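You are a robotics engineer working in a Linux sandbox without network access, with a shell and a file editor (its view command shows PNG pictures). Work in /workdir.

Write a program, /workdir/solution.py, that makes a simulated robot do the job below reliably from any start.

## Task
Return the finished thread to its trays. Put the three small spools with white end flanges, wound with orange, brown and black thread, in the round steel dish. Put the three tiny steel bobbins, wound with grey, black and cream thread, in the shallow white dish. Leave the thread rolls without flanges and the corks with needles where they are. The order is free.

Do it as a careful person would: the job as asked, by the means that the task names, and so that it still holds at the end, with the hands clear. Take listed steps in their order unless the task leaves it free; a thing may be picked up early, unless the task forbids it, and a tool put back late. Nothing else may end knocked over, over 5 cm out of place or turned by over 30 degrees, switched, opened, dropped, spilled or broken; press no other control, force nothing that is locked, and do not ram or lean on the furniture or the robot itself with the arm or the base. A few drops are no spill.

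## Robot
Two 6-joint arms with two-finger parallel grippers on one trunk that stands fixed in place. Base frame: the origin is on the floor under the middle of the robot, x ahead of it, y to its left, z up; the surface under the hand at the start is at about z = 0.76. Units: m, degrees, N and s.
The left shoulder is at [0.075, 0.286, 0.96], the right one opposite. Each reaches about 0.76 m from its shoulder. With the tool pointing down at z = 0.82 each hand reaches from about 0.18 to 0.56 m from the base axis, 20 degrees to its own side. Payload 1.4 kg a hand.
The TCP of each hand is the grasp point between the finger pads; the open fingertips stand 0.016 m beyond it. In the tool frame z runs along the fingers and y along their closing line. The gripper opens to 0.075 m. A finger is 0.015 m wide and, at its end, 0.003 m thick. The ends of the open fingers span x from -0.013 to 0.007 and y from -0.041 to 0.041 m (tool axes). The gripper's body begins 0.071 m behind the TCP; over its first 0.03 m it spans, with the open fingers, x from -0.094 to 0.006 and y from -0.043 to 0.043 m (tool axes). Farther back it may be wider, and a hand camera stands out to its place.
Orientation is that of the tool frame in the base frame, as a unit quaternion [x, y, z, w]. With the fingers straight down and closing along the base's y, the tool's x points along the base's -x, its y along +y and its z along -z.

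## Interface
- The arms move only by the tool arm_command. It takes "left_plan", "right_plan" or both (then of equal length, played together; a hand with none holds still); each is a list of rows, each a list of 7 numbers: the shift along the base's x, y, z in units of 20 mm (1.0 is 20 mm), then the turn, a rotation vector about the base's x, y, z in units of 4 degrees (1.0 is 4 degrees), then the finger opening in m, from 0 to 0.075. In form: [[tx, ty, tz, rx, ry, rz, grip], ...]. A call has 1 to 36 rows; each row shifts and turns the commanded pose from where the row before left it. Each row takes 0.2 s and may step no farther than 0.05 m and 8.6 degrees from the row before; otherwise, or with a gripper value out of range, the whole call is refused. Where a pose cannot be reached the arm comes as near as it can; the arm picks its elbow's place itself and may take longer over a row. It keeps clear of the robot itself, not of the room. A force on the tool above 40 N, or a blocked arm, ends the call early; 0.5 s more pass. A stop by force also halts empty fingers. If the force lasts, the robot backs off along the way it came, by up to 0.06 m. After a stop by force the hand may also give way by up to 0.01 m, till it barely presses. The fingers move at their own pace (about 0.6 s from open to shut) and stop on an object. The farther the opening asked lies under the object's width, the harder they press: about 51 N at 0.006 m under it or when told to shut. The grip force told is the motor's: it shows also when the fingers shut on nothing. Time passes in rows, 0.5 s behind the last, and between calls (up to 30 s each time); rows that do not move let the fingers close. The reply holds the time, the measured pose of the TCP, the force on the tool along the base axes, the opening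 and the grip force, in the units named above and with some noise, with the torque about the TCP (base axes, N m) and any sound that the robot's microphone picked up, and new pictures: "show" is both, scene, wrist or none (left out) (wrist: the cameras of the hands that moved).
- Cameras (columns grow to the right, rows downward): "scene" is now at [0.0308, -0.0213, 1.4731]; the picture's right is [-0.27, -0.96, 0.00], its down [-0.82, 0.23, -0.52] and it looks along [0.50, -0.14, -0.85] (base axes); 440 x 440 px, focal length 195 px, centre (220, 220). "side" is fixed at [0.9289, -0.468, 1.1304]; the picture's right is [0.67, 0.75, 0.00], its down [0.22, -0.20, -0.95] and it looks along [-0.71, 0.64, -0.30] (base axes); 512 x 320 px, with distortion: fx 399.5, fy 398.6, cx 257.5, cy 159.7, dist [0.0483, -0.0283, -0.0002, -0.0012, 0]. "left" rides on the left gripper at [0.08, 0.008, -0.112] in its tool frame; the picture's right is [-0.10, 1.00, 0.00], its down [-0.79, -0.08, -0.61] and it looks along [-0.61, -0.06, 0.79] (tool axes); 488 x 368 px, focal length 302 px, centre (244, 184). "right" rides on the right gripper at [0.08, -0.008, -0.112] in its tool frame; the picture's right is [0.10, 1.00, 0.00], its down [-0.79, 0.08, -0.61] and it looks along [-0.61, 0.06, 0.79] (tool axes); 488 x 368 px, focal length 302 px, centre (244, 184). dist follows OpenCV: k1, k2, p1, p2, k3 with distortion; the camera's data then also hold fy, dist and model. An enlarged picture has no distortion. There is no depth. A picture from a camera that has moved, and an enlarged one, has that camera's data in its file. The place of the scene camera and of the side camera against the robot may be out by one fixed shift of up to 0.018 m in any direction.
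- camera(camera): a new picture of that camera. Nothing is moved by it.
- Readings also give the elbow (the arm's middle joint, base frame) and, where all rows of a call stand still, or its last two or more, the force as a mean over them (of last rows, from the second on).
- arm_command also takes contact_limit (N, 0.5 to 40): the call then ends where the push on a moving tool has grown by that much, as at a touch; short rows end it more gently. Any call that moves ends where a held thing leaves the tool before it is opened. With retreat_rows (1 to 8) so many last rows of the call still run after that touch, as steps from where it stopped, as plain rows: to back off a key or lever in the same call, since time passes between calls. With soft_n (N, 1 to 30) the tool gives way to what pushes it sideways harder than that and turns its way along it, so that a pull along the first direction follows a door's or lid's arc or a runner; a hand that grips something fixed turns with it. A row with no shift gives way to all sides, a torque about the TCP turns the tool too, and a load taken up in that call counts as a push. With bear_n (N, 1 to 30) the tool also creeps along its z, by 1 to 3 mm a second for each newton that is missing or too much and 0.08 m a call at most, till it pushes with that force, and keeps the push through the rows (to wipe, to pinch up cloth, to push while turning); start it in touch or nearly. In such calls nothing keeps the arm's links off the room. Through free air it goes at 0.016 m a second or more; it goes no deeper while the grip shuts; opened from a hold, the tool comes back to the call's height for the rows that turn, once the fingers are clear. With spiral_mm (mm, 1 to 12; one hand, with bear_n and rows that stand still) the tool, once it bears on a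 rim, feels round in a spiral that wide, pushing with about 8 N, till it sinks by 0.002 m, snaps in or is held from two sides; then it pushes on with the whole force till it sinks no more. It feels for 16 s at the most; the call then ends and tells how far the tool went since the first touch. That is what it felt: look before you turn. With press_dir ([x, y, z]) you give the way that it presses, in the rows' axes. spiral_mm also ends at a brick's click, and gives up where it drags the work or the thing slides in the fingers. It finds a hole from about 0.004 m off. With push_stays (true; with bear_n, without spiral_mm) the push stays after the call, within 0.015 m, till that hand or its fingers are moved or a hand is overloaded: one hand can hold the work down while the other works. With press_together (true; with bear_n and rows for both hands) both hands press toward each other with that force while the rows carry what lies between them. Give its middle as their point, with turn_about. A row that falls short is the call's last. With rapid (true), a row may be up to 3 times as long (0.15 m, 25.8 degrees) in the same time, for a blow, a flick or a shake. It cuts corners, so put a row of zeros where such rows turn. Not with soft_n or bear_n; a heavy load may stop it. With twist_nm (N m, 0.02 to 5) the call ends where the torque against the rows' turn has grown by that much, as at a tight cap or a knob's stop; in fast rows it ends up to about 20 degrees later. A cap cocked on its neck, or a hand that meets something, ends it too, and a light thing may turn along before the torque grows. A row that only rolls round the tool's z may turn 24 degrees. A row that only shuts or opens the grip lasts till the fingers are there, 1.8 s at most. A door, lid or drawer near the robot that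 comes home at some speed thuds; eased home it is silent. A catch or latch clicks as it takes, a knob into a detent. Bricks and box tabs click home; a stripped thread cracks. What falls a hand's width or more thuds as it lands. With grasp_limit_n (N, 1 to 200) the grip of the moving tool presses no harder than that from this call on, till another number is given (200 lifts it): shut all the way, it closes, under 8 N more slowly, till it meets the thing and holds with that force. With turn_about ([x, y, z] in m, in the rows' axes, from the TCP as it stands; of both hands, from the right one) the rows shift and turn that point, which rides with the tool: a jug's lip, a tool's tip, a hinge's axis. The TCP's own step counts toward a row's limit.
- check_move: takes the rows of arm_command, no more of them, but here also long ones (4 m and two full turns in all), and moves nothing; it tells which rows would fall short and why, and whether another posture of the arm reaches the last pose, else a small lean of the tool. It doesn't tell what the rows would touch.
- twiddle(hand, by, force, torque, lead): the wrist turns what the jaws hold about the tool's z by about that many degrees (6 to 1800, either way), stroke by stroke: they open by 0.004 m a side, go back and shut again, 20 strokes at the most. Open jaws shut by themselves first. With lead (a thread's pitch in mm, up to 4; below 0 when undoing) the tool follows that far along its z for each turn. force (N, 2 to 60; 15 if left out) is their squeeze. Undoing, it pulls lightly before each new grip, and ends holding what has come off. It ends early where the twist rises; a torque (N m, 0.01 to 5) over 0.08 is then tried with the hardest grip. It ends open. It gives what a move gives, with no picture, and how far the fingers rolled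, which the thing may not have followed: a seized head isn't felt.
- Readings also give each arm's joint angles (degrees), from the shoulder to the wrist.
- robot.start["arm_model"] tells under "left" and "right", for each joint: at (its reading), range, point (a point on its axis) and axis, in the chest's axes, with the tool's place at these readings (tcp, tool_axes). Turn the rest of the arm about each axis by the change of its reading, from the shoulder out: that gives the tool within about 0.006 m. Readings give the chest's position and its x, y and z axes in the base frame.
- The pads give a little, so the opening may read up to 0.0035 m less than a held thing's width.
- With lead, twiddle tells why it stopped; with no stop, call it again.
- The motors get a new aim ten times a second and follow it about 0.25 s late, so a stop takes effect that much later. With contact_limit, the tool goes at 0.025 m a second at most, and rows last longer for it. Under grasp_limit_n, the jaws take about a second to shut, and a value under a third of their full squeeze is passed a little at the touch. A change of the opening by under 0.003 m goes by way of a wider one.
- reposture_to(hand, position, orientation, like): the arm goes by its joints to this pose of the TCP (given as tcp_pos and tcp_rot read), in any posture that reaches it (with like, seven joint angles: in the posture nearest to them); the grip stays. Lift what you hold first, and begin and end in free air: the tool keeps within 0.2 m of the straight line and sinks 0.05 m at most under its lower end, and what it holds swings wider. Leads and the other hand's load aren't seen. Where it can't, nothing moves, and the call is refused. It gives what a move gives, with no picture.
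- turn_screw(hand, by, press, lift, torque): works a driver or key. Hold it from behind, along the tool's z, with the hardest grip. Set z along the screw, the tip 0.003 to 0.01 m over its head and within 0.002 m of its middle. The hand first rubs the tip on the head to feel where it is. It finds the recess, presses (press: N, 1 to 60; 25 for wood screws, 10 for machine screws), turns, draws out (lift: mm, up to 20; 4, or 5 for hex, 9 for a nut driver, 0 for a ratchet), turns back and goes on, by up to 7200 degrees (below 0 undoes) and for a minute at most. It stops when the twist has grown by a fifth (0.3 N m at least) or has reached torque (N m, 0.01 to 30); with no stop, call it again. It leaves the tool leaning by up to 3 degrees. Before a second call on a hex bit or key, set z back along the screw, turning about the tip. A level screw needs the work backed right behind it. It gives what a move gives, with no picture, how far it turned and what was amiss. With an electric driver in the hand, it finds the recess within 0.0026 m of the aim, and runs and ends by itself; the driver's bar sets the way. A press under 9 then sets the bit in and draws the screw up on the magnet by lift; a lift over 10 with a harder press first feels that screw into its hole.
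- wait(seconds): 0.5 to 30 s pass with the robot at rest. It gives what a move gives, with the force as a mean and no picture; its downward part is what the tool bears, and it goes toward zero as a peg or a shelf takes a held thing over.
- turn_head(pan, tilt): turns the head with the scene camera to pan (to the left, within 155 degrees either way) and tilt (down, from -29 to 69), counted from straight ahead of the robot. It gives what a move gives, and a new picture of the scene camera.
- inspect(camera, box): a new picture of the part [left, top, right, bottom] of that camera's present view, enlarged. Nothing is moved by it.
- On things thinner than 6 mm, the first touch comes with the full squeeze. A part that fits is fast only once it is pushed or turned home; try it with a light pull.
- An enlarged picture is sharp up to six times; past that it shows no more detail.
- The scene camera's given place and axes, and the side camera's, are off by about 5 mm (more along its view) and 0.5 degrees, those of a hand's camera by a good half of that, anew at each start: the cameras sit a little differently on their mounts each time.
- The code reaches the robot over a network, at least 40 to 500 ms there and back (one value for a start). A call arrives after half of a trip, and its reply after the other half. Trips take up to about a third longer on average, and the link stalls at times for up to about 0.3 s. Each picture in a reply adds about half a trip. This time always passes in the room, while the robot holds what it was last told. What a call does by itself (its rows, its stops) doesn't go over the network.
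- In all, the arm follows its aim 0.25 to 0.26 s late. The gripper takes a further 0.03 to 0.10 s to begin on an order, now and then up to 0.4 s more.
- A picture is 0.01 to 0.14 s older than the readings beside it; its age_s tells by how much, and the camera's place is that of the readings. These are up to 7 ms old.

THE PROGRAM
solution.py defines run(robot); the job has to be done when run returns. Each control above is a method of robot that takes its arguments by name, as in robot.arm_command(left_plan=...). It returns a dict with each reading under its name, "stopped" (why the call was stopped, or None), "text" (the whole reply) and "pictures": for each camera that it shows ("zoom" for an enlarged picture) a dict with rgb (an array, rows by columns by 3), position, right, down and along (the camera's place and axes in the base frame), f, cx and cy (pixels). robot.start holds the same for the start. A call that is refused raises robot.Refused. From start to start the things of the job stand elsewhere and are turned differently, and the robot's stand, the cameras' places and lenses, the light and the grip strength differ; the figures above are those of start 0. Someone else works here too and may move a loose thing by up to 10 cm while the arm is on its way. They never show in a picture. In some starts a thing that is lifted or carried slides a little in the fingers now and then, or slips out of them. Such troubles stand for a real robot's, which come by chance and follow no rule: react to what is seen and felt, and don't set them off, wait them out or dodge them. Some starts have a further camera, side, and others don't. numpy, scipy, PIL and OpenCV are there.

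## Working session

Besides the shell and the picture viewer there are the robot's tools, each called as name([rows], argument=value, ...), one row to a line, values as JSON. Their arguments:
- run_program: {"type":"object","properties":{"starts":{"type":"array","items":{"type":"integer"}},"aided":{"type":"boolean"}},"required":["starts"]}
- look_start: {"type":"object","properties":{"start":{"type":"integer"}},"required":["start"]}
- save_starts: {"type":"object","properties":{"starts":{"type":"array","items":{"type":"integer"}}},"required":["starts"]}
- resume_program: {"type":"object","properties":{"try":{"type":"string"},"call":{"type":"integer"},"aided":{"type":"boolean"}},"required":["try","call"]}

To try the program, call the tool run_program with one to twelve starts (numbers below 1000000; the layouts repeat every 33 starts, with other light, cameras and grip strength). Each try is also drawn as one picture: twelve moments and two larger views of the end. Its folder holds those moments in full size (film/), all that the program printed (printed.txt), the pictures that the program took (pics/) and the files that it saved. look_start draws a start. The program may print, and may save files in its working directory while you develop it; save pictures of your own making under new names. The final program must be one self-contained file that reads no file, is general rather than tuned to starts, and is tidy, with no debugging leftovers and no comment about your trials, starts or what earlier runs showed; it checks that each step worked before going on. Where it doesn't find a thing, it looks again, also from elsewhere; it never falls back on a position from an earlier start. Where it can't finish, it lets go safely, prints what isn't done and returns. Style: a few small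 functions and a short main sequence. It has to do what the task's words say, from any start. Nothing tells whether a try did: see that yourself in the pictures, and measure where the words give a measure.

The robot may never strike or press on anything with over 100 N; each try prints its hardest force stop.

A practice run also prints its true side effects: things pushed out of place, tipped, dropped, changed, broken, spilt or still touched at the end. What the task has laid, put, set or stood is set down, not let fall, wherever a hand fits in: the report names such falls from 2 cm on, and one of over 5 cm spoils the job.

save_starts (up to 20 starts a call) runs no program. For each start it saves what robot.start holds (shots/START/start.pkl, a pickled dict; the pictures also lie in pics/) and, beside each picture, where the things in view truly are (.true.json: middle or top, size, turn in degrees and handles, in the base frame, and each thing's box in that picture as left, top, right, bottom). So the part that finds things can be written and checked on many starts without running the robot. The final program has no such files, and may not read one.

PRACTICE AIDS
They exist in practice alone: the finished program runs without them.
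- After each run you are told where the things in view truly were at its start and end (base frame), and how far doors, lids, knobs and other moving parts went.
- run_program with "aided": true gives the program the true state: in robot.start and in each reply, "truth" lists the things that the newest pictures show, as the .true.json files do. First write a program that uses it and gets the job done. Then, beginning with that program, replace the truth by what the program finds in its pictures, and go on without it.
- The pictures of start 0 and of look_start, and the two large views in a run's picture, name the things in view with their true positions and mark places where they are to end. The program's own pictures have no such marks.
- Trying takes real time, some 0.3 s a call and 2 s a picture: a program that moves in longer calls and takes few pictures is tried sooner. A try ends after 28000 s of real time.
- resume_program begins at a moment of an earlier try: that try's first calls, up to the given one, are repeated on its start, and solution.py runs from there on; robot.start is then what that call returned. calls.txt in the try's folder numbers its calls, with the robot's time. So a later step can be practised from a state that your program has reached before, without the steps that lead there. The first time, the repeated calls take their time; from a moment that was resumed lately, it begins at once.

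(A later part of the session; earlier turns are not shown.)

run_program(starts=[372965,224038,143928,68480,780197,631966,550098,789514,248950,857723])

```text
start 372965: the program ran to its end; ended at 650 s after 268 calls; force stops 0; side effects: none; picture: runs/034_start372965/film.png
truly, at the start (base frame, m): thread spool middle [0.332, 0.047, 0.777], turned -96.0 degrees; bobbin dish middle [0.405, 0.18, 0.781], turned -90.0 degrees; thread spool middle [0.476, 0.052, 0.777], turned -94.0 degrees; thread spool middle [0.411, 0.047, 0.777], turned -96.0 degrees; bobbin middle [0.477, -0.056, 0.77], turned -86.0 degrees; button dish middle [0.54, 0.16, 0.772], turned -90.0 degrees; bobbin middle [0.441, -0.054, 0.77], turned -75.0 degrees; bobbin middle [0.386, -0.059, 0.766], turned -85.0 degrees; sewing needle middle [0.296, -0.061, 0.787], turned 56.0 degrees; sewing needle middle [0.292, -0.052, 0.785], turned 57.0 degrees; sewing needle middle [0.294, -0.066, 0.781], turned 56.0 degrees; sewing needle middle [0.289, -0.071, 0.779], turned 57.0 degrees; sewing needle middle [0.295, -0.058, 0.78], turned 56.0 degrees; printed needle cork middle [0.245, -0.061, 0.775], turned 64.0 degrees; sewing needle middle [0.294, -0.048, 0.777], turned 57.0 degrees; sewing needle middle [0.29, -0.062, 0.774], turned 57.0 degrees
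truly, at the end (base frame, m): thread spool middle [0.421, 0.209, 0.791], turned -117.0 degrees; bobbin dish middle [0.405, 0.18, 0.781], turned -90.0 degrees; thread spool middle [0.37, 0.183, 0.791], turned -67.0 degrees; thread spool middle [0.418, 0.155, 0.791], turned -1.0 degrees; bobbin middle [0.559, 0.161, 0.778], turned -119.0 degrees; button dish middle [0.54, 0.16, 0.772], turned -90.0 degrees; bobbin middle [0.525, 0.162, 0.778], turned -88.0 degrees; bobbin middle [0.529, 0.141, 0.774], turned -142.0 degrees; zip tape middle [0.319, -0.294, 0.761], turned to 0.0 degrees (shut 0.0, open 100.0); zip tape middle [0.379, -0.301, 0.762], turned to -0.0 degrees (shut 0.0, open 100.0); bag lining middle [0.334, 0.466, 0.775], its own corners [[0.227, 0.585, 0.774], [0.232, 0.353, 0.774], [0.425, 0.352, 0.776], [0.42, 0.585, 0.776]], 100% lying open; zip pull middle [0.273, -0.291, 0.765], turned to -0.0 degrees (shut 0.0, open 165.0); zip slider middle [0.262, -0.291, 0.762], slid to -0.0 (shut 0.0, open 0.312); zip tape middle [0.259, -0.291, 0.762], turned to 0.0 degrees (shut 0.0, open 100.0); felt-covered pressing board middle [0.33, 0.47, 0.767], turned -90.0 degrees; fine metal zip middle [0.367, -0.261, 0.764], turned -90.0 degrees
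truly, parts that move: zip tape turns from 0 (shut) to 100 (open) degrees: 0 at the start, 0 to 0 on the way, 0 at the end; zip tape turns from 0 (shut) to 100 (open) degrees: -0 at the start, -0 to -0 on the way, -0 at the end; zip pull turns from 0 (shut) to 165 (open) degrees: -0 at the start, -0 to -0 on the way, -0 at the end; zip slider slides from 0 (shut) to 312 (open) mm: -0 at the start, -0 to -0 on the way, -0 at the end; zip tape turns from 0 (shut) to 100 (open) degrees: 0 at the start, 0 to 0 on the way, 0 at the end; zip tape turns from 0 (shut) to 100 (open) degrees: -0 at the start, -0 to -0 on the way, -0 at the end; zip tape turns from 0 (shut) to 100 (open) degrees: 0 at the start, 0 to 0 on the way, 0 at the end; zip tape turns from 0 (shut) to 100 (open) degrees: 0.8 at the start, 0.8 to 0.8 on the way, 0.8 at the end
Done: all spools and bobbins are in their dishes

start 224038: the program ran to its end; ended at 634 s after 274 calls; force stops 0; side effects: none; picture: runs/034_start224038/film.png
truly, at the start (base frame, m): thread spool middle [0.332, 0.047, 0.777], turned -96.0 degrees; bobbin dish middle [0.405, 0.18, 0.781], turned -90.0 degrees; thread spool middle [0.476, 0.052, 0.777], turned -94.0 degrees; thread spool middle [0.411, 0.047, 0.777], turned -96.0 degrees; bobbin middle [0.477, -0.056, 0.77], turned -86.0 degrees; button dish middle [0.54, 0.16, 0.772], turned -90.0 degrees; bobbin middle [0.441, -0.054, 0.77], turned -75.0 degrees; bobbin middle [0.393, -0.028, 0.766], turned -71.0 degrees; sewing needle middle [0.296, -0.061, 0.787], turned 56.0 degrees; sewing needle middle [0.292, -0.052, 0.785], turned 57.0 degrees; sewing needle middle [0.294, -0.066, 0.781], turned 56.0 degrees; sewing needle middle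 [0.295, -0.058, 0.78], turned 56.0 degrees; sewing needle middle [0.289, -0.071, 0.779], turned 57.0 degrees; printed needle cork middle [0.245, -0.061, 0.775], turned 64.0 degrees; sewing needle middle [0.294, -0.048, 0.777], turned 57.0 degrees; sewing needle middle [0.29, -0.062, 0.774], turned 57.0 degrees
truly, at the end (base frame, m): thread spool middle [0.377, 0.15, 0.791], turned -127.0 degrees; bobbin dish middle [0.405, 0.18, 0.781], turned -90.0 degrees; thread spool middle [0.383, 0.208, 0.791], turned -107.0 degrees; thread spool middle [0.432, 0.169, 0.791], turned -108.0 degrees; bobbin middle [0.547, 0.145, 0.779], turned -115.0 degrees; button dish middle [0.54, 0.16, 0.772], turned -90.0 degrees; bobbin middle [0.521, 0.162, 0.778], turned -34.0 degrees; bobbin middle [0.539, 0.176, 0.774], turned 67.0 degrees; zip tape middle [0.319, -0.294, 0.761], turned to 0.0 degrees (shut 0.0, open 100.0); zip tape middle [0.379, -0.301, 0.762], turned to -0.0 degrees (shut 0.0, open 100.0); zip pull middle [0.273, -0.291, 0.765], turned to -0.0 degrees (shut 0.0, open 165.0); stiff leather panel middle [0.26, -0.465, 0.761], turned -87.0 degrees; zip tape middle [0.259, -0.291, 0.762], turned to 0.0 degrees (shut 0.0, open 100.0); zip tape middle [0.304, -0.261, 0.763], turned to -0.0 degrees (shut 0.0, open 100.0); bag lining middle [0.334, 0.466, 0.775], its own corners [[0.227, 0.585, 0.774], [0.232, 0.353, 0.774], [0.425, 0.352, 0.776], [0.42, 0.585, 0.776]], 100% lying open; fine metal zip middle [0.367, -0.261, 0.764], turned -90.0 degrees
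truly, parts that move: zip tape turns from 0 (shut) to 100 (open) degrees: 0 at the start, 0 to 0 on the way, 0 at the end; zip tape turns from 0 (shut) to 100 (open) degrees: -0 at the start, -0 to -0 on the way, -0 at the end; zip pull turns from 0 (shut) to 165 (open) degrees: -0 at the start, -0 to -0 on the way, -0 at the end; zip slider slides from 0 (shut) to 312 (open) mm: -0 at the start, -0 to -0 on the way, -0 at the end; zip tape turns from 0 (shut) to 100 (open) degrees: 0 at the start, 0 to 0 on the way, 0 at the end; zip tape turns from 0 (shut) to 100 (open) degrees: -0 at the start, -0 to -0 on the way, -0 at the end; zip tape turns from 0 (shut) to 100 (open) degrees: -0.2 at the start, -0.2 to -0.2 on the way, -0.2 at the end; zip tape turns from 0 (shut) to 100 (open) degrees: 0.8 at the start, 0.8 to 0.8 on the way, 0.8 at the end
Done: all spools and bobbins are in their dishes

start 143928: the program ran to its end; ended at 671 s after 261 calls; force stops 0; side effects: none; picture: runs/034_start143928/film.png
truly, at the start (base frame, m): thread spool middle [0.382, -0.053, 0.777], turned -96.0 degrees; bobbin dish middle [0.455, 0.08, 0.781], turned -90.0 degrees; thread spool middle [0.526, -0.048, 0.777], turned -94.0 degrees; thread spool middle [0.461, -0.053, 0.777], turned -96.0 degrees; bobbin middle [0.527, -0.156, 0.77], turned -86.0 degrees; button dish middle [0.59, 0.06, 0.772], turned -90.0 degrees; bobbin middle [0.491, -0.154, 0.77], turned -75.0 degrees; bobbin middle [0.415, -0.14, 0.766], turned -13.0 degrees; sewing needle middle [0.346, -0.161, 0.787], turned 56.0 degrees; sewing needle middle [0.341, -0.152, 0.785], turned 57.0 degrees; sewing needle middle [0.344, -0.166, 0.781], turned 56.0 degrees; sewing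 needle middle [0.345, -0.158, 0.78], turned 56.0 degrees; linen thread roll middle [0.302, -0.112, 0.777], turned -102.0 degrees; sewing needle middle [0.339, -0.171, 0.779], turned 57.0 degrees; printed needle cork middle [0.295, -0.161, 0.775], turned 64.0 degrees; sewing needle middle [0.344, -0.148, 0.777], turned 57.0 degrees
truly, at the end (base frame, m): thread spool middle [0.429, 0.048, 0.791], turned -131.0 degrees; bobbin dish middle [0.455, 0.08, 0.781], turned -90.0 degrees; thread spool middle [0.463, 0.117, 0.791], turned -108.0 degrees; thread spool middle [0.483, 0.06, 0.791], turned -106.0 degrees; bobbin middle [0.586, 0.083, 0.779], turned 118.0 degrees; button dish middle [0.588, 0.059, 0.772], turned -88.0 degrees; bobbin middle [0.567, 0.046, 0.774], turned -178.0 degrees; bobbin middle [0.589, 0.044, 0.774], turned -2.0 degrees; bag lining middle [0.384, 0.366, 0.775], its own corners [[0.277, 0.485, 0.774], [0.282, 0.253, 0.774], [0.475, 0.252, 0.776], [0.47, 0.485, 0.776]], 100% lying open; zip pull middle [0.323, -0.391, 0.765], turned to -0.0 degrees (shut 0.0, open 165.0); zip tape middle [0.354, -0.361, 0.763], turned to -0.0 degrees (shut 0.0, open 100.0); felt-covered pressing board middle [0.38, 0.37, 0.767], turned -90.0 degrees; zip tape middle [0.351, -0.339, 0.762], turned to 0.0 degrees (shut 0.0, open 100.0); zip slider middle [0.312, -0.391, 0.762], slid to -0.0 (shut 0.0, open 0.312); zip tape middle [0.309, -0.392, 0.762], turned to 0.0 degrees (shut 0.0, open 100.0); zip tape middle [0.286, -0.359, 0.764], turned to 0.0 degrees (shut 0.0, open 100.0)
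truly, parts that move: zip pull turns from 0 (shut) to 165 (open) degrees: -0 at the start, -0 to -0 on the way, -0 at the end; zip tape turns from 0 (shut) to 100 (open) degrees: -0 at the start, -0 to -0 on the way, -0 at the end; zip tape turns from 0 (shut) to 100 (open) degrees: 0 at the start, 0 to 0 on the way, 0 at the end; zip tape turns from 0 (shut) to 100 (open) degrees: 0 at the start, 0 to 0 on the way, 0 at the end; zip tape turns from 0 (shut) to 100 (open) degrees: 0 at the start, 0 to 0 on the way, 0 at the end; zip tape turns from 0 (shut) to 100 (open) degrees: 0.1 at the start, 0.1 to 0.1 on the way, 0.1 at the end; zip slider slides from 0 (shut) to 312 (open) mm: -0 at the start, -0 to -0 on the way, -0 at the end; zip tape turns from 0 (shut) to 100 (open) degrees: -0 at the start, -0 to -0 on the way, -0 at the end
Done: all spools and bobbins are in their dishes

start 68480: the program ran to its end; ended at 765 s after 270 calls; force stops 0; side effects: none; picture: runs/034_start68480/film.png
truly, at the start (base frame, m): thread spool middle [0.382, -0.003, 0.777], turned -96.0 degrees; bobbin dish middle [0.455, 0.13, 0.781], turned -90.0 degrees; thread spool middle [0.526, 0.002, 0.777], turned -94.0 degrees; thread spool middle [0.461, -0.003, 0.777], turned -96.0 degrees; bobbin middle [0.527, -0.106, 0.77], turned -86.0 degrees; button dish middle [0.59, 0.11, 0.772], turned -90.0 degrees; bobbin middle [0.491, -0.104, 0.77], turned -75.0 degrees; bobbin middle [0.432, -0.082, 0.766], turned -139.0 degrees; sewing needle middle [0.346, -0.111, 0.787], turned 56.0 degrees; sewing needle middle [0.341, -0.102, 0.785], turned 57.0 degrees; sewing needle middle [0.344, -0.116, 0.781], turned 56.0 degrees; sewing needle middle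 [0.339, -0.121, 0.779], turned 57.0 degrees; printed needle cork middle [0.295, -0.111, 0.775], turned 64.0 degrees; sewing needle middle [0.345, -0.108, 0.78], turned 56.0 degrees; sewing needle middle [0.339, -0.112, 0.774], turned 57.0 degrees; sewing needle middle [0.344, -0.098, 0.777], turned 57.0 degrees
truly, at the end (base frame, m): thread spool middle [0.425, 0.101, 0.791], turned -136.0 degrees; bobbin dish middle [0.455, 0.13, 0.781], turned -90.0 degrees; thread spool middle [0.466, 0.164, 0.791], turned 144.0 degrees; thread spool middle [0.48, 0.106, 0.791], turned -119.0 degrees; bobbin middle [0.603, 0.1, 0.774], turned -172.0 degrees; button dish middle [0.59, 0.11, 0.772], turned -90.0 degrees; bobbin middle [0.588, 0.132, 0.779], turned -117.0 degrees; bobbin middle [0.574, 0.099, 0.774], turned -129.0 degrees; zip pull middle [0.323, -0.341, 0.765], turned to -0.0 degrees (shut 0.0, open 165.0); zip slider middle [0.312, -0.341, 0.762], slid to -0.0 (shut 0.0, open 0.312); zip tape middle [0.309, -0.342, 0.762], turned to 0.0 degrees (shut 0.0, open 100.0); zip tape middle [0.369, -0.344, 0.761], turned to 0.0 degrees (shut 0.0, open 100.0); zip tape middle [0.354, -0.311, 0.763], turned to -0.0 degrees (shut 0.0, open 100.0); bag lining middle [0.384, 0.416, 0.775], its own corners [[0.277, 0.535, 0.774], [0.282, 0.303, 0.774], [0.475, 0.302, 0.776], [0.47, 0.535, 0.776]], 100% lying open; zip tape middle [0.286, -0.309, 0.764], turned to 0.0 degrees (shut 0.0, open 100.0); felt-covered pressing board middle [0.38, 0.42, 0.767], turned -90.0 degrees
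truly, parts that move: zip pull turns from 0 (shut) to 165 (open) degrees: -0 at the start, -0 to -0 on the way, -0 at the end; zip slider slides from 0 (shut) to 312 (open) mm: -0 at the start, -0 to -0 on the way, -0 at the end; zip tape turns from 0 (shut) to 100 (open) degrees: 0 at the start, 0 to 0 on the way, 0 at the end; zip tape turns from 0 (shut) to 100 (open) degrees: 0 at the start, 0 to 0 on the way, 0 at the end; zip tape turns from 0 (shut) to 100 (open) degrees: -0 at the start, -0 to -0 on the way, -0 at the end; zip tape turns from 0 (shut) to 100 (open) degrees: 0 at the start, 0 to 0 on the way, 0 at the end; zip tape turns from 0 (shut) to 100 (open) degrees: 0 at the start, 0 to 0 on the way, 0 at the end; zip tape turns from 0 (shut) to 100 (open) degrees: -0 at the start, -0 to -0 on the way, -0 at the end
Done: all spools and bobbins are in their dishes

start 780197: the program ran to its end; ended at 834 s after 355 calls; force stops 0; side effects: button dish was pushed out of place; bobbin black is still touched; thread black is still touched; picture: runs/034_start780197/film.png
truly, at the start (base frame, m): thread spool middle [0.382, -0.003, 0.777], turned -96.0 degrees; bobbin dish middle [0.455, 0.13, 0.781], turned -90.0 degrees; thread spool middle [0.526, 0.002, 0.777], turned -94.0 degrees; thread spool middle [0.461, -0.003, 0.777], turned -96.0 degrees; bobbin middle [0.527, -0.106, 0.77], turned -86.0 degrees; button dish middle [0.59, 0.11, 0.772], turned -90.0 degrees; bobbin middle [0.491, -0.104, 0.77], turned -75.0 degrees; bobbin middle [0.451, -0.064, 0.766], turned -164.0 degrees; sewing needle middle [0.346, -0.111, 0.787], turned 56.0 degrees; sewing needle middle [0.341, -0.102, 0.785], turned 57.0 degrees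; sewing needle middle [0.344, -0.116, 0.781], turned 56.0 degrees; sewing needle middle [0.339, -0.121, 0.779], turned 57.0 degrees; sewing needle middle [0.345, -0.108, 0.78], turned 56.0 degrees; printed needle cork middle [0.295, -0.111, 0.775], turned 64.0 degrees; sewing needle middle [0.344, -0.098, 0.777], turned 57.0 degrees; sewing needle middle [0.339, -0.112, 0.774], turned 57.0 degrees
truly, at the end (base frame, m): thread spool middle [0.418, 0.111, 0.791], turned -152.0 degrees; bobbin dish middle [0.455, 0.13, 0.781], turned -90.0 degrees; thread spool middle [0.456, 0.163, 0.791], turned -138.0 degrees; thread spool middle [0.472, 0.103, 0.791], turned -124.0 degrees; bobbin middle [0.621, 0.145, 0.779], turned 173.0 degrees; button dish middle [0.617, 0.117, 0.772], turned -43.0 degrees; bobbin middle [0.35, 0.375, 0.867], turned -26.0 degrees; bobbin middle [0.6, 0.135, 0.774], turned -114.0 degrees; thread end middle [0.344, 0.376, 0.823]; bag lining middle [0.384, 0.416, 0.775], its own corners [[0.277, 0.535, 0.774], [0.282, 0.303, 0.774], [0.475, 0.302, 0.776], [0.47, 0.535, 0.777]], 100% lying open; felt-covered pressing board middle [0.38, 0.42, 0.767], turned -90.0 degrees; zip pull middle [0.323, -0.341, 0.765], turned to -0.0 degrees (shut 0.0, open 165.0); zip slider middle [0.312, -0.341, 0.762], slid to -0.0 (shut 0.0, open 0.312); zip tape middle [0.309, -0.342, 0.762], turned to 0.0 degrees (shut 0.0, open 100.0); zip tape middle [0.369, -0.344, 0.761], turned to 0.0 degrees (shut 0.0, open 100.0); zip tape middle [0.354, -0.311, 0.763], turned to -0.0 degrees (shut 0.0, open 100.0)
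truly, parts that move: zip pull turns from 0 (shut) to 165 (open) degrees: -0 at the start, -0 to -0 on the way, -0 at the end; zip slider slides from 0 (shut) to 312 (open) mm: -0 at the start, -0 to -0 on the way, -0 at the end; zip tape turns from 0 (shut) to 100 (open) degrees: 0 at the start, 0 to 0 on the way, 0 at the end; zip tape turns from 0 (shut) to 100 (open) degrees: 0 at the start, 0 to 0 on the way, 0 at the end; zip tape turns from 0 (shut) to 100 (open) degrees: -0 at the start, -0 to -0 on the way, -0 at the end; zip tape turns from 0 (shut) to 100 (open) degrees: 0 at the start, 0 to 0 on the way, 0 at the end; zip tape turns from 0 (shut) to 100 (open) degrees: 0 at the start, 0 to 0 on the way, 0 at the end; zip tape turns from 0 (shut) to 100 (open) degrees: 0 at the start, 0 to 0 on the way, 0 at the end
Looking again: the fingers are empty
Not seen to be done: 2 of 3 bobbins seen in the white dish, 0 outside it

start 631966: the program ran to its end; ended at 636 s after 277 calls; force stops 0; side effects: none; picture: runs/034_start631966/film.png
truly, at the start (base frame, m): thread spool middle [0.382, -0.003, 0.777], turned -96.0 degrees; bobbin dish middle [0.455, 0.13, 0.781], turned -90.0 degrees; thread spool middle [0.526, 0.002, 0.777], turned -94.0 degrees; thread spool middle [0.461, -0.003, 0.777], turned -96.0 degrees; bobbin middle [0.527, -0.106, 0.77], turned -86.0 degrees; button dish middle [0.59, 0.11, 0.772], turned -90.0 degrees; bobbin middle [0.491, -0.104, 0.77], turned -75.0 degrees; bobbin middle [0.446, -0.107, 0.766], turned 154.0 degrees; sewing needle middle [0.346, -0.111, 0.787], turned 56.0 degrees; sewing needle middle [0.341, -0.102, 0.785], turned 57.0 degrees; sewing needle middle [0.344, -0.116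, 0.781], turned 56.0 degrees; sewing needle middle [0.339, -0.121, 0.779], turned 57.0 degrees; printed needle cork middle [0.295, -0.111, 0.775], turned 64.0 degrees; sewing needle middle [0.345, -0.108, 0.78], turned 56.0 degrees; zip pull middle [0.262, -0.171, 0.765], turned to -0.0 degrees (shut 0.0, open 165.0); sewing needle middle [0.339, -0.112, 0.774], turned 57.0 degrees
truly, at the end (base frame, m): thread spool middle [0.427, 0.102, 0.791], turned -133.0 degrees; bobbin dish middle [0.455, 0.13, 0.781], turned -90.0 degrees; thread spool middle [0.488, 0.123, 0.791], turned -118.0 degrees; thread spool middle [0.433, 0.158, 0.791], turned -80.0 degrees; bobbin middle [0.608, 0.108, 0.774], turned -116.0 degrees; button dish middle [0.589, 0.109, 0.772], turned -91.0 degrees; bobbin middle [0.575, 0.088, 0.775], turned -151.0 degrees; bobbin middle [0.572, 0.114, 0.774], turned 164.0 degrees; zip pull middle [0.323, -0.341, 0.765], turned to -0.0 degrees (shut 0.0, open 165.0); zip slider middle [0.312, -0.341, 0.762], slid to -0.0 (shut 0.0, open 0.312); zip tape middle [0.309, -0.342, 0.762], turned to 0.0 degrees (shut 0.0, open 100.0); zip tape middle [0.369, -0.344, 0.761], turned to 0.0 degrees (shut 0.0, open 100.0); zip tape middle [0.354, -0.311, 0.763], turned to -0.0 degrees (shut 0.0, open 100.0); bag lining middle [0.384, 0.416, 0.775], its own corners [[0.277, 0.535, 0.774], [0.282, 0.303, 0.774], [0.475, 0.302, 0.776], [0.47, 0.535, 0.776]], 100% lying open; zip tape middle [0.286, -0.309, 0.764], turned to 0.0 degrees (shut 0.0, open 100.0); zip tape middle [0.351, -0.289, 0.762], turned to 0.0 degrees (shut 0.0, open 100.0)
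truly, parts that move: zip pull turns from 0 (shut) to 165 (open) degrees: -0 at the start, -0 to -0 on the way, -0 at the end; zip slider slides from 0 (shut) to 312 (open) mm: -0 at the start, -0 to -0 on the way, -0 at the end; zip tape turns from 0 (shut) to 100 (open) degrees: 0 at the start, 0 to 0 on the way, 0 at the end; zip tape turns from 0 (shut) to 100 (open) degrees: 0 at the start, 0 to 0 on the way, 0 at the end; zip tape turns from 0 (shut) to 100 (open) degrees: -0 at the start, -0 to -0 on the way, -0 at the end; zip tape turns from 0 (shut) to 100 (open) degrees: 0 at the start, 0 to 0 on the way, 0 at the end; zip tape turns from 0 (shut) to 100 (open) degrees: 0 at the start, 0 to 0 on the way, 0 at the end; zip tape turns from 0 (shut) to 100 (open) degrees: -0 at the start, -0 to -0 on the way, -0 at the end
Done: all spools and bobbins are in their dishes

start 550098: the program ran to its end; ended at 741 s after 267 calls; force stops 0; side effects: none; picture: runs/034_start550098/film.png
truly, at the start (base frame, m): thread spool middle [0.382, -0.003, 0.777], turned -96.0 degrees; bobbin dish middle [0.455, 0.13, 0.781], turned -90.0 degrees; thread spool middle [0.526, 0.002, 0.777], turned -94.0 degrees; thread spool middle [0.461, -0.003, 0.777], turned -96.0 degrees; bobbin middle [0.527, -0.106, 0.77], turned -86.0 degrees; button dish middle [0.59, 0.11, 0.772], turned -90.0 degrees; bobbin middle [0.491, -0.104, 0.77], turned -75.0 degrees; bobbin middle [0.423, -0.101, 0.766], turned 13.0 degrees; sewing needle middle [0.346, -0.111, 0.787], turned 56.0 degrees; sewing needle middle [0.341, -0.102, 0.785], turned 57.0 degrees; sewing needle middle [0.344, -0.116, 0.781], turned 56.0 degrees; sewing needle middle [0.339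, -0.121, 0.779], turned 57.0 degrees; printed needle cork middle [0.295, -0.111, 0.775], turned 64.0 degrees; sewing needle middle [0.345, -0.108, 0.78], turned 56.0 degrees; sewing needle middle [0.339, -0.112, 0.774], turned 57.0 degrees; sewing needle middle [0.344, -0.098, 0.777], turned 57.0 degrees
truly, at the end (base frame, m): thread spool middle [0.441, 0.089, 0.791], turned -109.0 degrees; bobbin dish middle [0.455, 0.13, 0.781], turned -90.0 degrees; thread spool middle [0.489, 0.136, 0.791], turned -83.0 degrees; thread spool middle [0.422, 0.142, 0.791], turned -127.0 degrees; bobbin middle [0.612, 0.098, 0.779], turned 146.0 degrees; button dish middle [0.59, 0.11, 0.772], turned -90.0 degrees; bobbin middle [0.578, 0.101, 0.778], turned 94.0 degrees; bobbin middle [0.574, 0.123, 0.774], turned 57.0 degrees; zip pull middle [0.323, -0.341, 0.765], turned to -0.0 degrees (shut 0.0, open 165.0); zip slider middle [0.312, -0.341, 0.762], slid to -0.0 (shut 0.0, open 0.312); zip tape middle [0.309, -0.342, 0.762], turned to 0.0 degrees (shut 0.0, open 100.0); bag lining middle [0.384, 0.416, 0.775], its own corners [[0.277, 0.535, 0.774], [0.282, 0.303, 0.774], [0.475, 0.302, 0.776], [0.47, 0.535, 0.776]], 100% lying open; zip tape middle [0.369, -0.344, 0.761], turned to 0.0 degrees (shut 0.0, open 100.0); zip tape middle [0.354, -0.311, 0.763], turned to -0.0 degrees (shut 0.0, open 100.0); felt-covered pressing board middle [0.38, 0.42, 0.767], turned -90.0 degrees; zip tape middle [0.286, -0.309, 0.764], turned to 0.0 degrees (shut 0.0, open 100.0)
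truly, parts that move: zip pull turns from 0 (shut) to 165 (open) degrees: -0 at the start, -0 to -0 on the way, -0 at the end; zip slider slides from 0 (shut) to 312 (open) mm: -0 at the start, -0 to -0 on the way, -0 at the end; zip tape turns from 0 (shut) to 100 (open) degrees: 0 at the start, 0 to 0 on the way, 0 at the end; zip tape turns from 0 (shut) to 100 (open) degrees: 0 at the start, 0 to 0 on the way, 0 at the end; zip tape turns from 0 (shut) to 100 (open) degrees: -0 at the start, -0 to -0 on the way, -0 at the end; zip tape turns from 0 (shut) to 100 (open) degrees: 0 at the start, 0 to 0 on the way, 0 at the end; zip tape turns from 0 (shut) to 100 (open) degrees: 0 at the start, 0 to 0 on the way, 0 at the end; zip tape turns from 0 (shut) to 100 (open) degrees: -0 at the start, -0 to -0 on the way, -0 at the end
Done: all spools and bobbins are in their dishes

start 789514: the program ran to its end; ended at 655 s after 273 calls; force stops 0; side effects: none; picture: runs/034_start789514/film.png
truly, at the start (base frame, m): thread spool middle [0.382, -0.003, 0.777], turned -96.0 degrees; bobbin dish middle [0.455, 0.13, 0.781], turned -90.0 degrees; thread spool middle [0.526, 0.002, 0.777], turned -94.0 degrees; thread spool middle [0.461, -0.003, 0.777], turned -96.0 degrees; bobbin middle [0.527, -0.106, 0.77], turned -86.0 degrees; button dish middle [0.59, 0.11, 0.772], turned -90.0 degrees; bobbin middle [0.491, -0.104, 0.77], turned -75.0 degrees; bobbin middle [0.423, -0.087, 0.766], turned -14.0 degrees; sewing needle middle [0.346, -0.111, 0.787], turned 56.0 degrees; sewing needle middle [0.341, -0.102, 0.785], turned 57.0 degrees; sewing needle middle [0.344, -0.116, 0.781], turned 56.0 degrees; sewing needle middle [0.339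, -0.121, 0.779], turned 57.0 degrees; printed needle cork middle [0.295, -0.111, 0.775], turned 64.0 degrees; sewing needle middle [0.345, -0.108, 0.78], turned 56.0 degrees; sewing needle middle [0.339, -0.112, 0.774], turned 57.0 degrees; sewing needle middle [0.344, -0.098, 0.777], turned 57.0 degrees
truly, at the end (base frame, m): thread spool middle [0.436, 0.112, 0.791], turned 48.0 degrees; bobbin dish middle [0.455, 0.13, 0.781], turned -91.0 degrees; thread spool middle [0.489, 0.128, 0.791], turned -114.0 degrees; thread spool middle [0.456, 0.162, 0.791], turned -28.0 degrees; bobbin middle [0.609, 0.13, 0.778], turned 149.0 degrees; button dish middle [0.59, 0.11, 0.772], turned -90.0 degrees; bobbin middle [0.6, 0.088, 0.774], turned -125.0 degrees; bobbin middle [0.578, 0.104, 0.774], turned 4.0 degrees; zip pull middle [0.323, -0.341, 0.765], turned to -0.0 degrees (shut 0.0, open 165.0); bag lining middle [0.384, 0.416, 0.775], its own corners [[0.277, 0.535, 0.774], [0.282, 0.303, 0.774], [0.475, 0.302, 0.776], [0.47, 0.535, 0.776]], 100% lying open; zip slider middle [0.312, -0.341, 0.762], slid to -0.0 (shut 0.0, open 0.312); zip tape middle [0.309, -0.342, 0.762], turned to 0.0 degrees (shut 0.0, open 100.0); zip tape middle [0.369, -0.344, 0.761], turned to 0.0 degrees (shut 0.0, open 100.0); zip tape middle [0.354, -0.311, 0.763], turned to -0.0 degrees (shut 0.0, open 100.0); felt-covered pressing board middle [0.38, 0.42, 0.767], turned -90.0 degrees; zip tape middle [0.286, -0.309, 0.764], turned to 0.0 degrees (shut 0.0, open 100.0)
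truly, parts that move: zip pull turns from 0 (shut) to 165 (open) degrees: -0 at the start, -0 to -0 on the way, -0 at the end; zip slider slides from 0 (shut) to 312 (open) mm: -0 at the start, -0 to -0 on the way, -0 at the end; zip tape turns from 0 (shut) to 100 (open) degrees: 0 at the start, 0 to 0 on the way, 0 at the end; zip tape turns from 0 (shut) to 100 (open) degrees: 0 at the start, 0 to 0 on the way, 0 at the end; zip tape turns from 0 (shut) to 100 (open) degrees: -0 at the start, -0 to -0 on the way, -0 at the end; zip tape turns from 0 (shut) to 100 (open) degrees: 0 at the start, 0 to 0 on the way, 0 at the end; zip tape turns from 0 (shut) to 100 (open) degrees: 0 at the start, 0 to 0 on the way, 0 at the end; zip tape turns from 0 (shut) to 100 (open) degrees: -0 at the start, -0 to -0 on the way, -0 at the end
Done: all spools and bobbins are in their dishes

start 248950: the program ran to its end; ended at 617 s after 269 calls; force stops 0; side effects: none; picture: runs/034_start248950/film.png
truly, at the start (base frame, m): thread spool middle [0.382, -0.003, 0.777], turned -96.0 degrees; bobbin dish middle [0.455, 0.13, 0.781], turned -90.0 degrees; thread spool middle [0.526, 0.002, 0.777], turned -94.0 degrees; thread spool middle [0.461, -0.003, 0.777], turned -96.0 degrees; bobbin middle [0.527, -0.106, 0.77], turned -86.0 degrees; button dish middle [0.59, 0.11, 0.772], turned -90.0 degrees; bobbin middle [0.491, -0.104, 0.77], turned -75.0 degrees; bobbin middle [0.413, -0.099, 0.766], turned -136.0 degrees; linen thread roll middle [0.304, -0.005, 0.779], turned -92.0 degrees; printed needle cork middle [0.295, -0.111, 0.775], turned 64.0 degrees; linen thread roll middle [0.302, -0.062, 0.777], turned -102.0 degrees; sewing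 needle middle [0.341, -0.102, 0.785], turned 57.0 degrees; sewing needle middle [0.346, -0.111, 0.787], turned 56.0 degrees; zip pull middle [0.255, -0.14, 0.765], turned to -0.0 degrees (shut 0.0, open 165.0); sewing needle middle [0.344, -0.116, 0.781], turned 56.0 degrees; sewing needle middle [0.339, -0.121, 0.779], turned 57.0 degrees
truly, at the end (base frame, m): thread spool middle [0.416, 0.114, 0.791], turned -153.0 degrees; bobbin dish middle [0.455, 0.13, 0.781], turned -90.0 degrees; thread spool middle [0.481, 0.106, 0.791], turned -141.0 degrees; thread spool middle [0.44, 0.161, 0.791], turned -100.0 degrees; bobbin middle [0.58, 0.1, 0.779], turned -140.0 degrees; button dish middle [0.59, 0.111, 0.772], turned -92.0 degrees; bobbin middle [0.607, 0.1, 0.774], turned 57.0 degrees; bobbin middle [0.572, 0.118, 0.774], turned -161.0 degrees; zip pull middle [0.323, -0.341, 0.765], turned to -0.0 degrees (shut 0.0, open 165.0); zip slider middle [0.312, -0.341, 0.762], slid to -0.0 (shut 0.0, open 0.312); zip tape middle [0.309, -0.342, 0.762], turned to 0.0 degrees (shut 0.0, open 100.0); zip tape middle [0.369, -0.344, 0.761], turned to 0.0 degrees (shut 0.0, open 100.0); zip tape middle [0.354, -0.311, 0.763], turned to -0.0 degrees (shut 0.0, open 100.0); zip tape middle [0.286, -0.309, 0.764], turned to 0.0 degrees (shut 0.0, open 100.0); bag lining middle [0.384, 0.416, 0.775], its own corners [[0.277, 0.535, 0.774], [0.282, 0.303, 0.774], [0.475, 0.302, 0.776], [0.47, 0.535, 0.776]], 100% lying open; zip tape middle [0.351, -0.289, 0.762], turned to 0.0 degrees (shut 0.0, open 100.0)
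truly, parts that move: zip pull turns from 0 (shut) to 165 (open) degrees: -0 at the start, -0 to -0 on the way, -0 at the end; zip slider slides from 0 (shut) to 312 (open) mm: -0 at the start, -0 to -0 on the way, -0 at the end; zip tape turns from 0 (shut) to 100 (open) degrees: 0 at the start, 0 to 0 on the way, 0 at the end; zip tape turns from 0 (shut) to 100 (open) degrees: 0 at the start, 0 to 0 on the way, 0 at the end; zip tape turns from 0 (shut) to 100 (open) degrees: -0 at the start, -0 to -0 on the way, -0 at the end; zip tape turns from 0 (shut) to 100 (open) degrees: 0 at the start, 0 to 0 on the way, 0 at the end; zip tape turns from 0 (shut) to 100 (open) degrees: 0 at the start, 0 to 0 on the way, 0 at the end; zip tape turns from 0 (shut) to 100 (open) degrees: -0 at the start, -0 to -0 on the way, -0 at the end
Done: all spools and bobbins are in their dishes

start 857723: the program ran to its end; ended at 723 s after 270 calls; force stops 0; side effects: none; picture: runs/034_start857723/film.png
truly, at the start (base frame, m): thread spool middle [0.332, 0.047, 0.777], turned -96.0 degrees; bobbin dish middle [0.405, 0.18, 0.781], turned -90.0 degrees; thread spool middle [0.476, 0.052, 0.777], turned -94.0 degrees; thread spool middle [0.411, 0.047, 0.777], turned -96.0 degrees; bobbin middle [0.477, -0.056, 0.77], turned -86.0 degrees; button dish middle [0.54, 0.16, 0.772], turned -90.0 degrees; bobbin middle [0.441, -0.054, 0.77], turned -75.0 degrees; bobbin middle [0.409, -0.006, 0.766], turned 3.0 degrees; sewing needle middle [0.296, -0.061, 0.787], turned 56.0 degrees; sewing needle middle [0.292, -0.052, 0.785], turned 57.0 degrees; sewing needle middle [0.294, -0.066, 0.781], turned 56.0 degrees; sewing needle middle [0.289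, -0.071, 0.779], turned 57.0 degrees; sewing needle middle [0.295, -0.058, 0.78], turned 56.0 degrees; printed needle cork middle [0.245, -0.061, 0.775], turned 64.0 degrees; sewing needle middle [0.294, -0.048, 0.777], turned 57.0 degrees; sewing needle middle [0.289, -0.062, 0.774], turned 57.0 degrees
truly, at the end (base frame, m): thread spool middle [0.363, 0.181, 0.791], turned -179.0 degrees; bobbin dish middle [0.405, 0.18, 0.781], turned -90.0 degrees; thread spool middle [0.43, 0.198, 0.791], turned -60.0 degrees; thread spool middle [0.407, 0.151, 0.791], turned -105.0 degrees; bobbin middle [0.545, 0.144, 0.778], turned -118.0 degrees; button dish middle [0.54, 0.16, 0.772], turned -90.0 degrees; bobbin middle [0.524, 0.165, 0.778], turned -50.0 degrees; bobbin middle [0.542, 0.182, 0.774], turned 111.0 degrees; zip tape middle [0.319, -0.294, 0.761], turned to 0.0 degrees (shut 0.0, open 100.0); zip tape middle [0.379, -0.302, 0.762], turned to -0.0 degrees (shut 0.0, open 100.0); zip pull middle [0.273, -0.291, 0.765], turned to -0.0 degrees (shut 0.0, open 165.0); bag lining middle [0.334, 0.466, 0.775], its own corners [[0.227, 0.585, 0.774], [0.232, 0.353, 0.774], [0.425, 0.352, 0.776], [0.42, 0.585, 0.776]], 100% lying open; zip tape middle [0.259, -0.292, 0.762], turned to 0.0 degrees (shut 0.0, open 100.0); felt-covered pressing board middle [0.33, 0.47, 0.767], turned -90.0 degrees; fine metal zip middle [0.367, -0.261, 0.764], turned -90.0 degrees; zip tape middle [0.304, -0.261, 0.763], turned to -0.0 degrees (shut 0.0, open 100.0)
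truly, parts that move: zip tape turns from 0 (shut) to 100 (open) degrees: 0 at the start, 0 to 0 on the way, 0 at the end; zip tape turns from 0 (shut) to 100 (open) degrees: -0 at the start, -0 to -0 on the way, -0 at the end; zip pull turns from 0 (shut) to 165 (open) degrees: -0 at the start, -0 to -0 on the way, -0 at the end; zip slider slides from 0 (shut) to 312 (open) mm: -0 at the start, -0 to -0 on the way, -0 at the end; zip tape turns from 0 (shut) to 100 (open) degrees: 0 at the start, 0 to 0 on the way, 0 at the end; zip tape turns from 0 (shut) to 100 (open) degrees: -0 at the start, -0 to -0 on the way, -0 at the end; zip tape turns from 0 (shut) to 100 (open) degrees: 0 at the start, 0 to 0 on the way, 0 at the end; zip tape turns from 0 (shut) to 100 (open) degrees: 0.8 at the start, 0.8 to 0.8 on the way, 0.8 at the end
Done: all spools and bobbins are in their dishes
```

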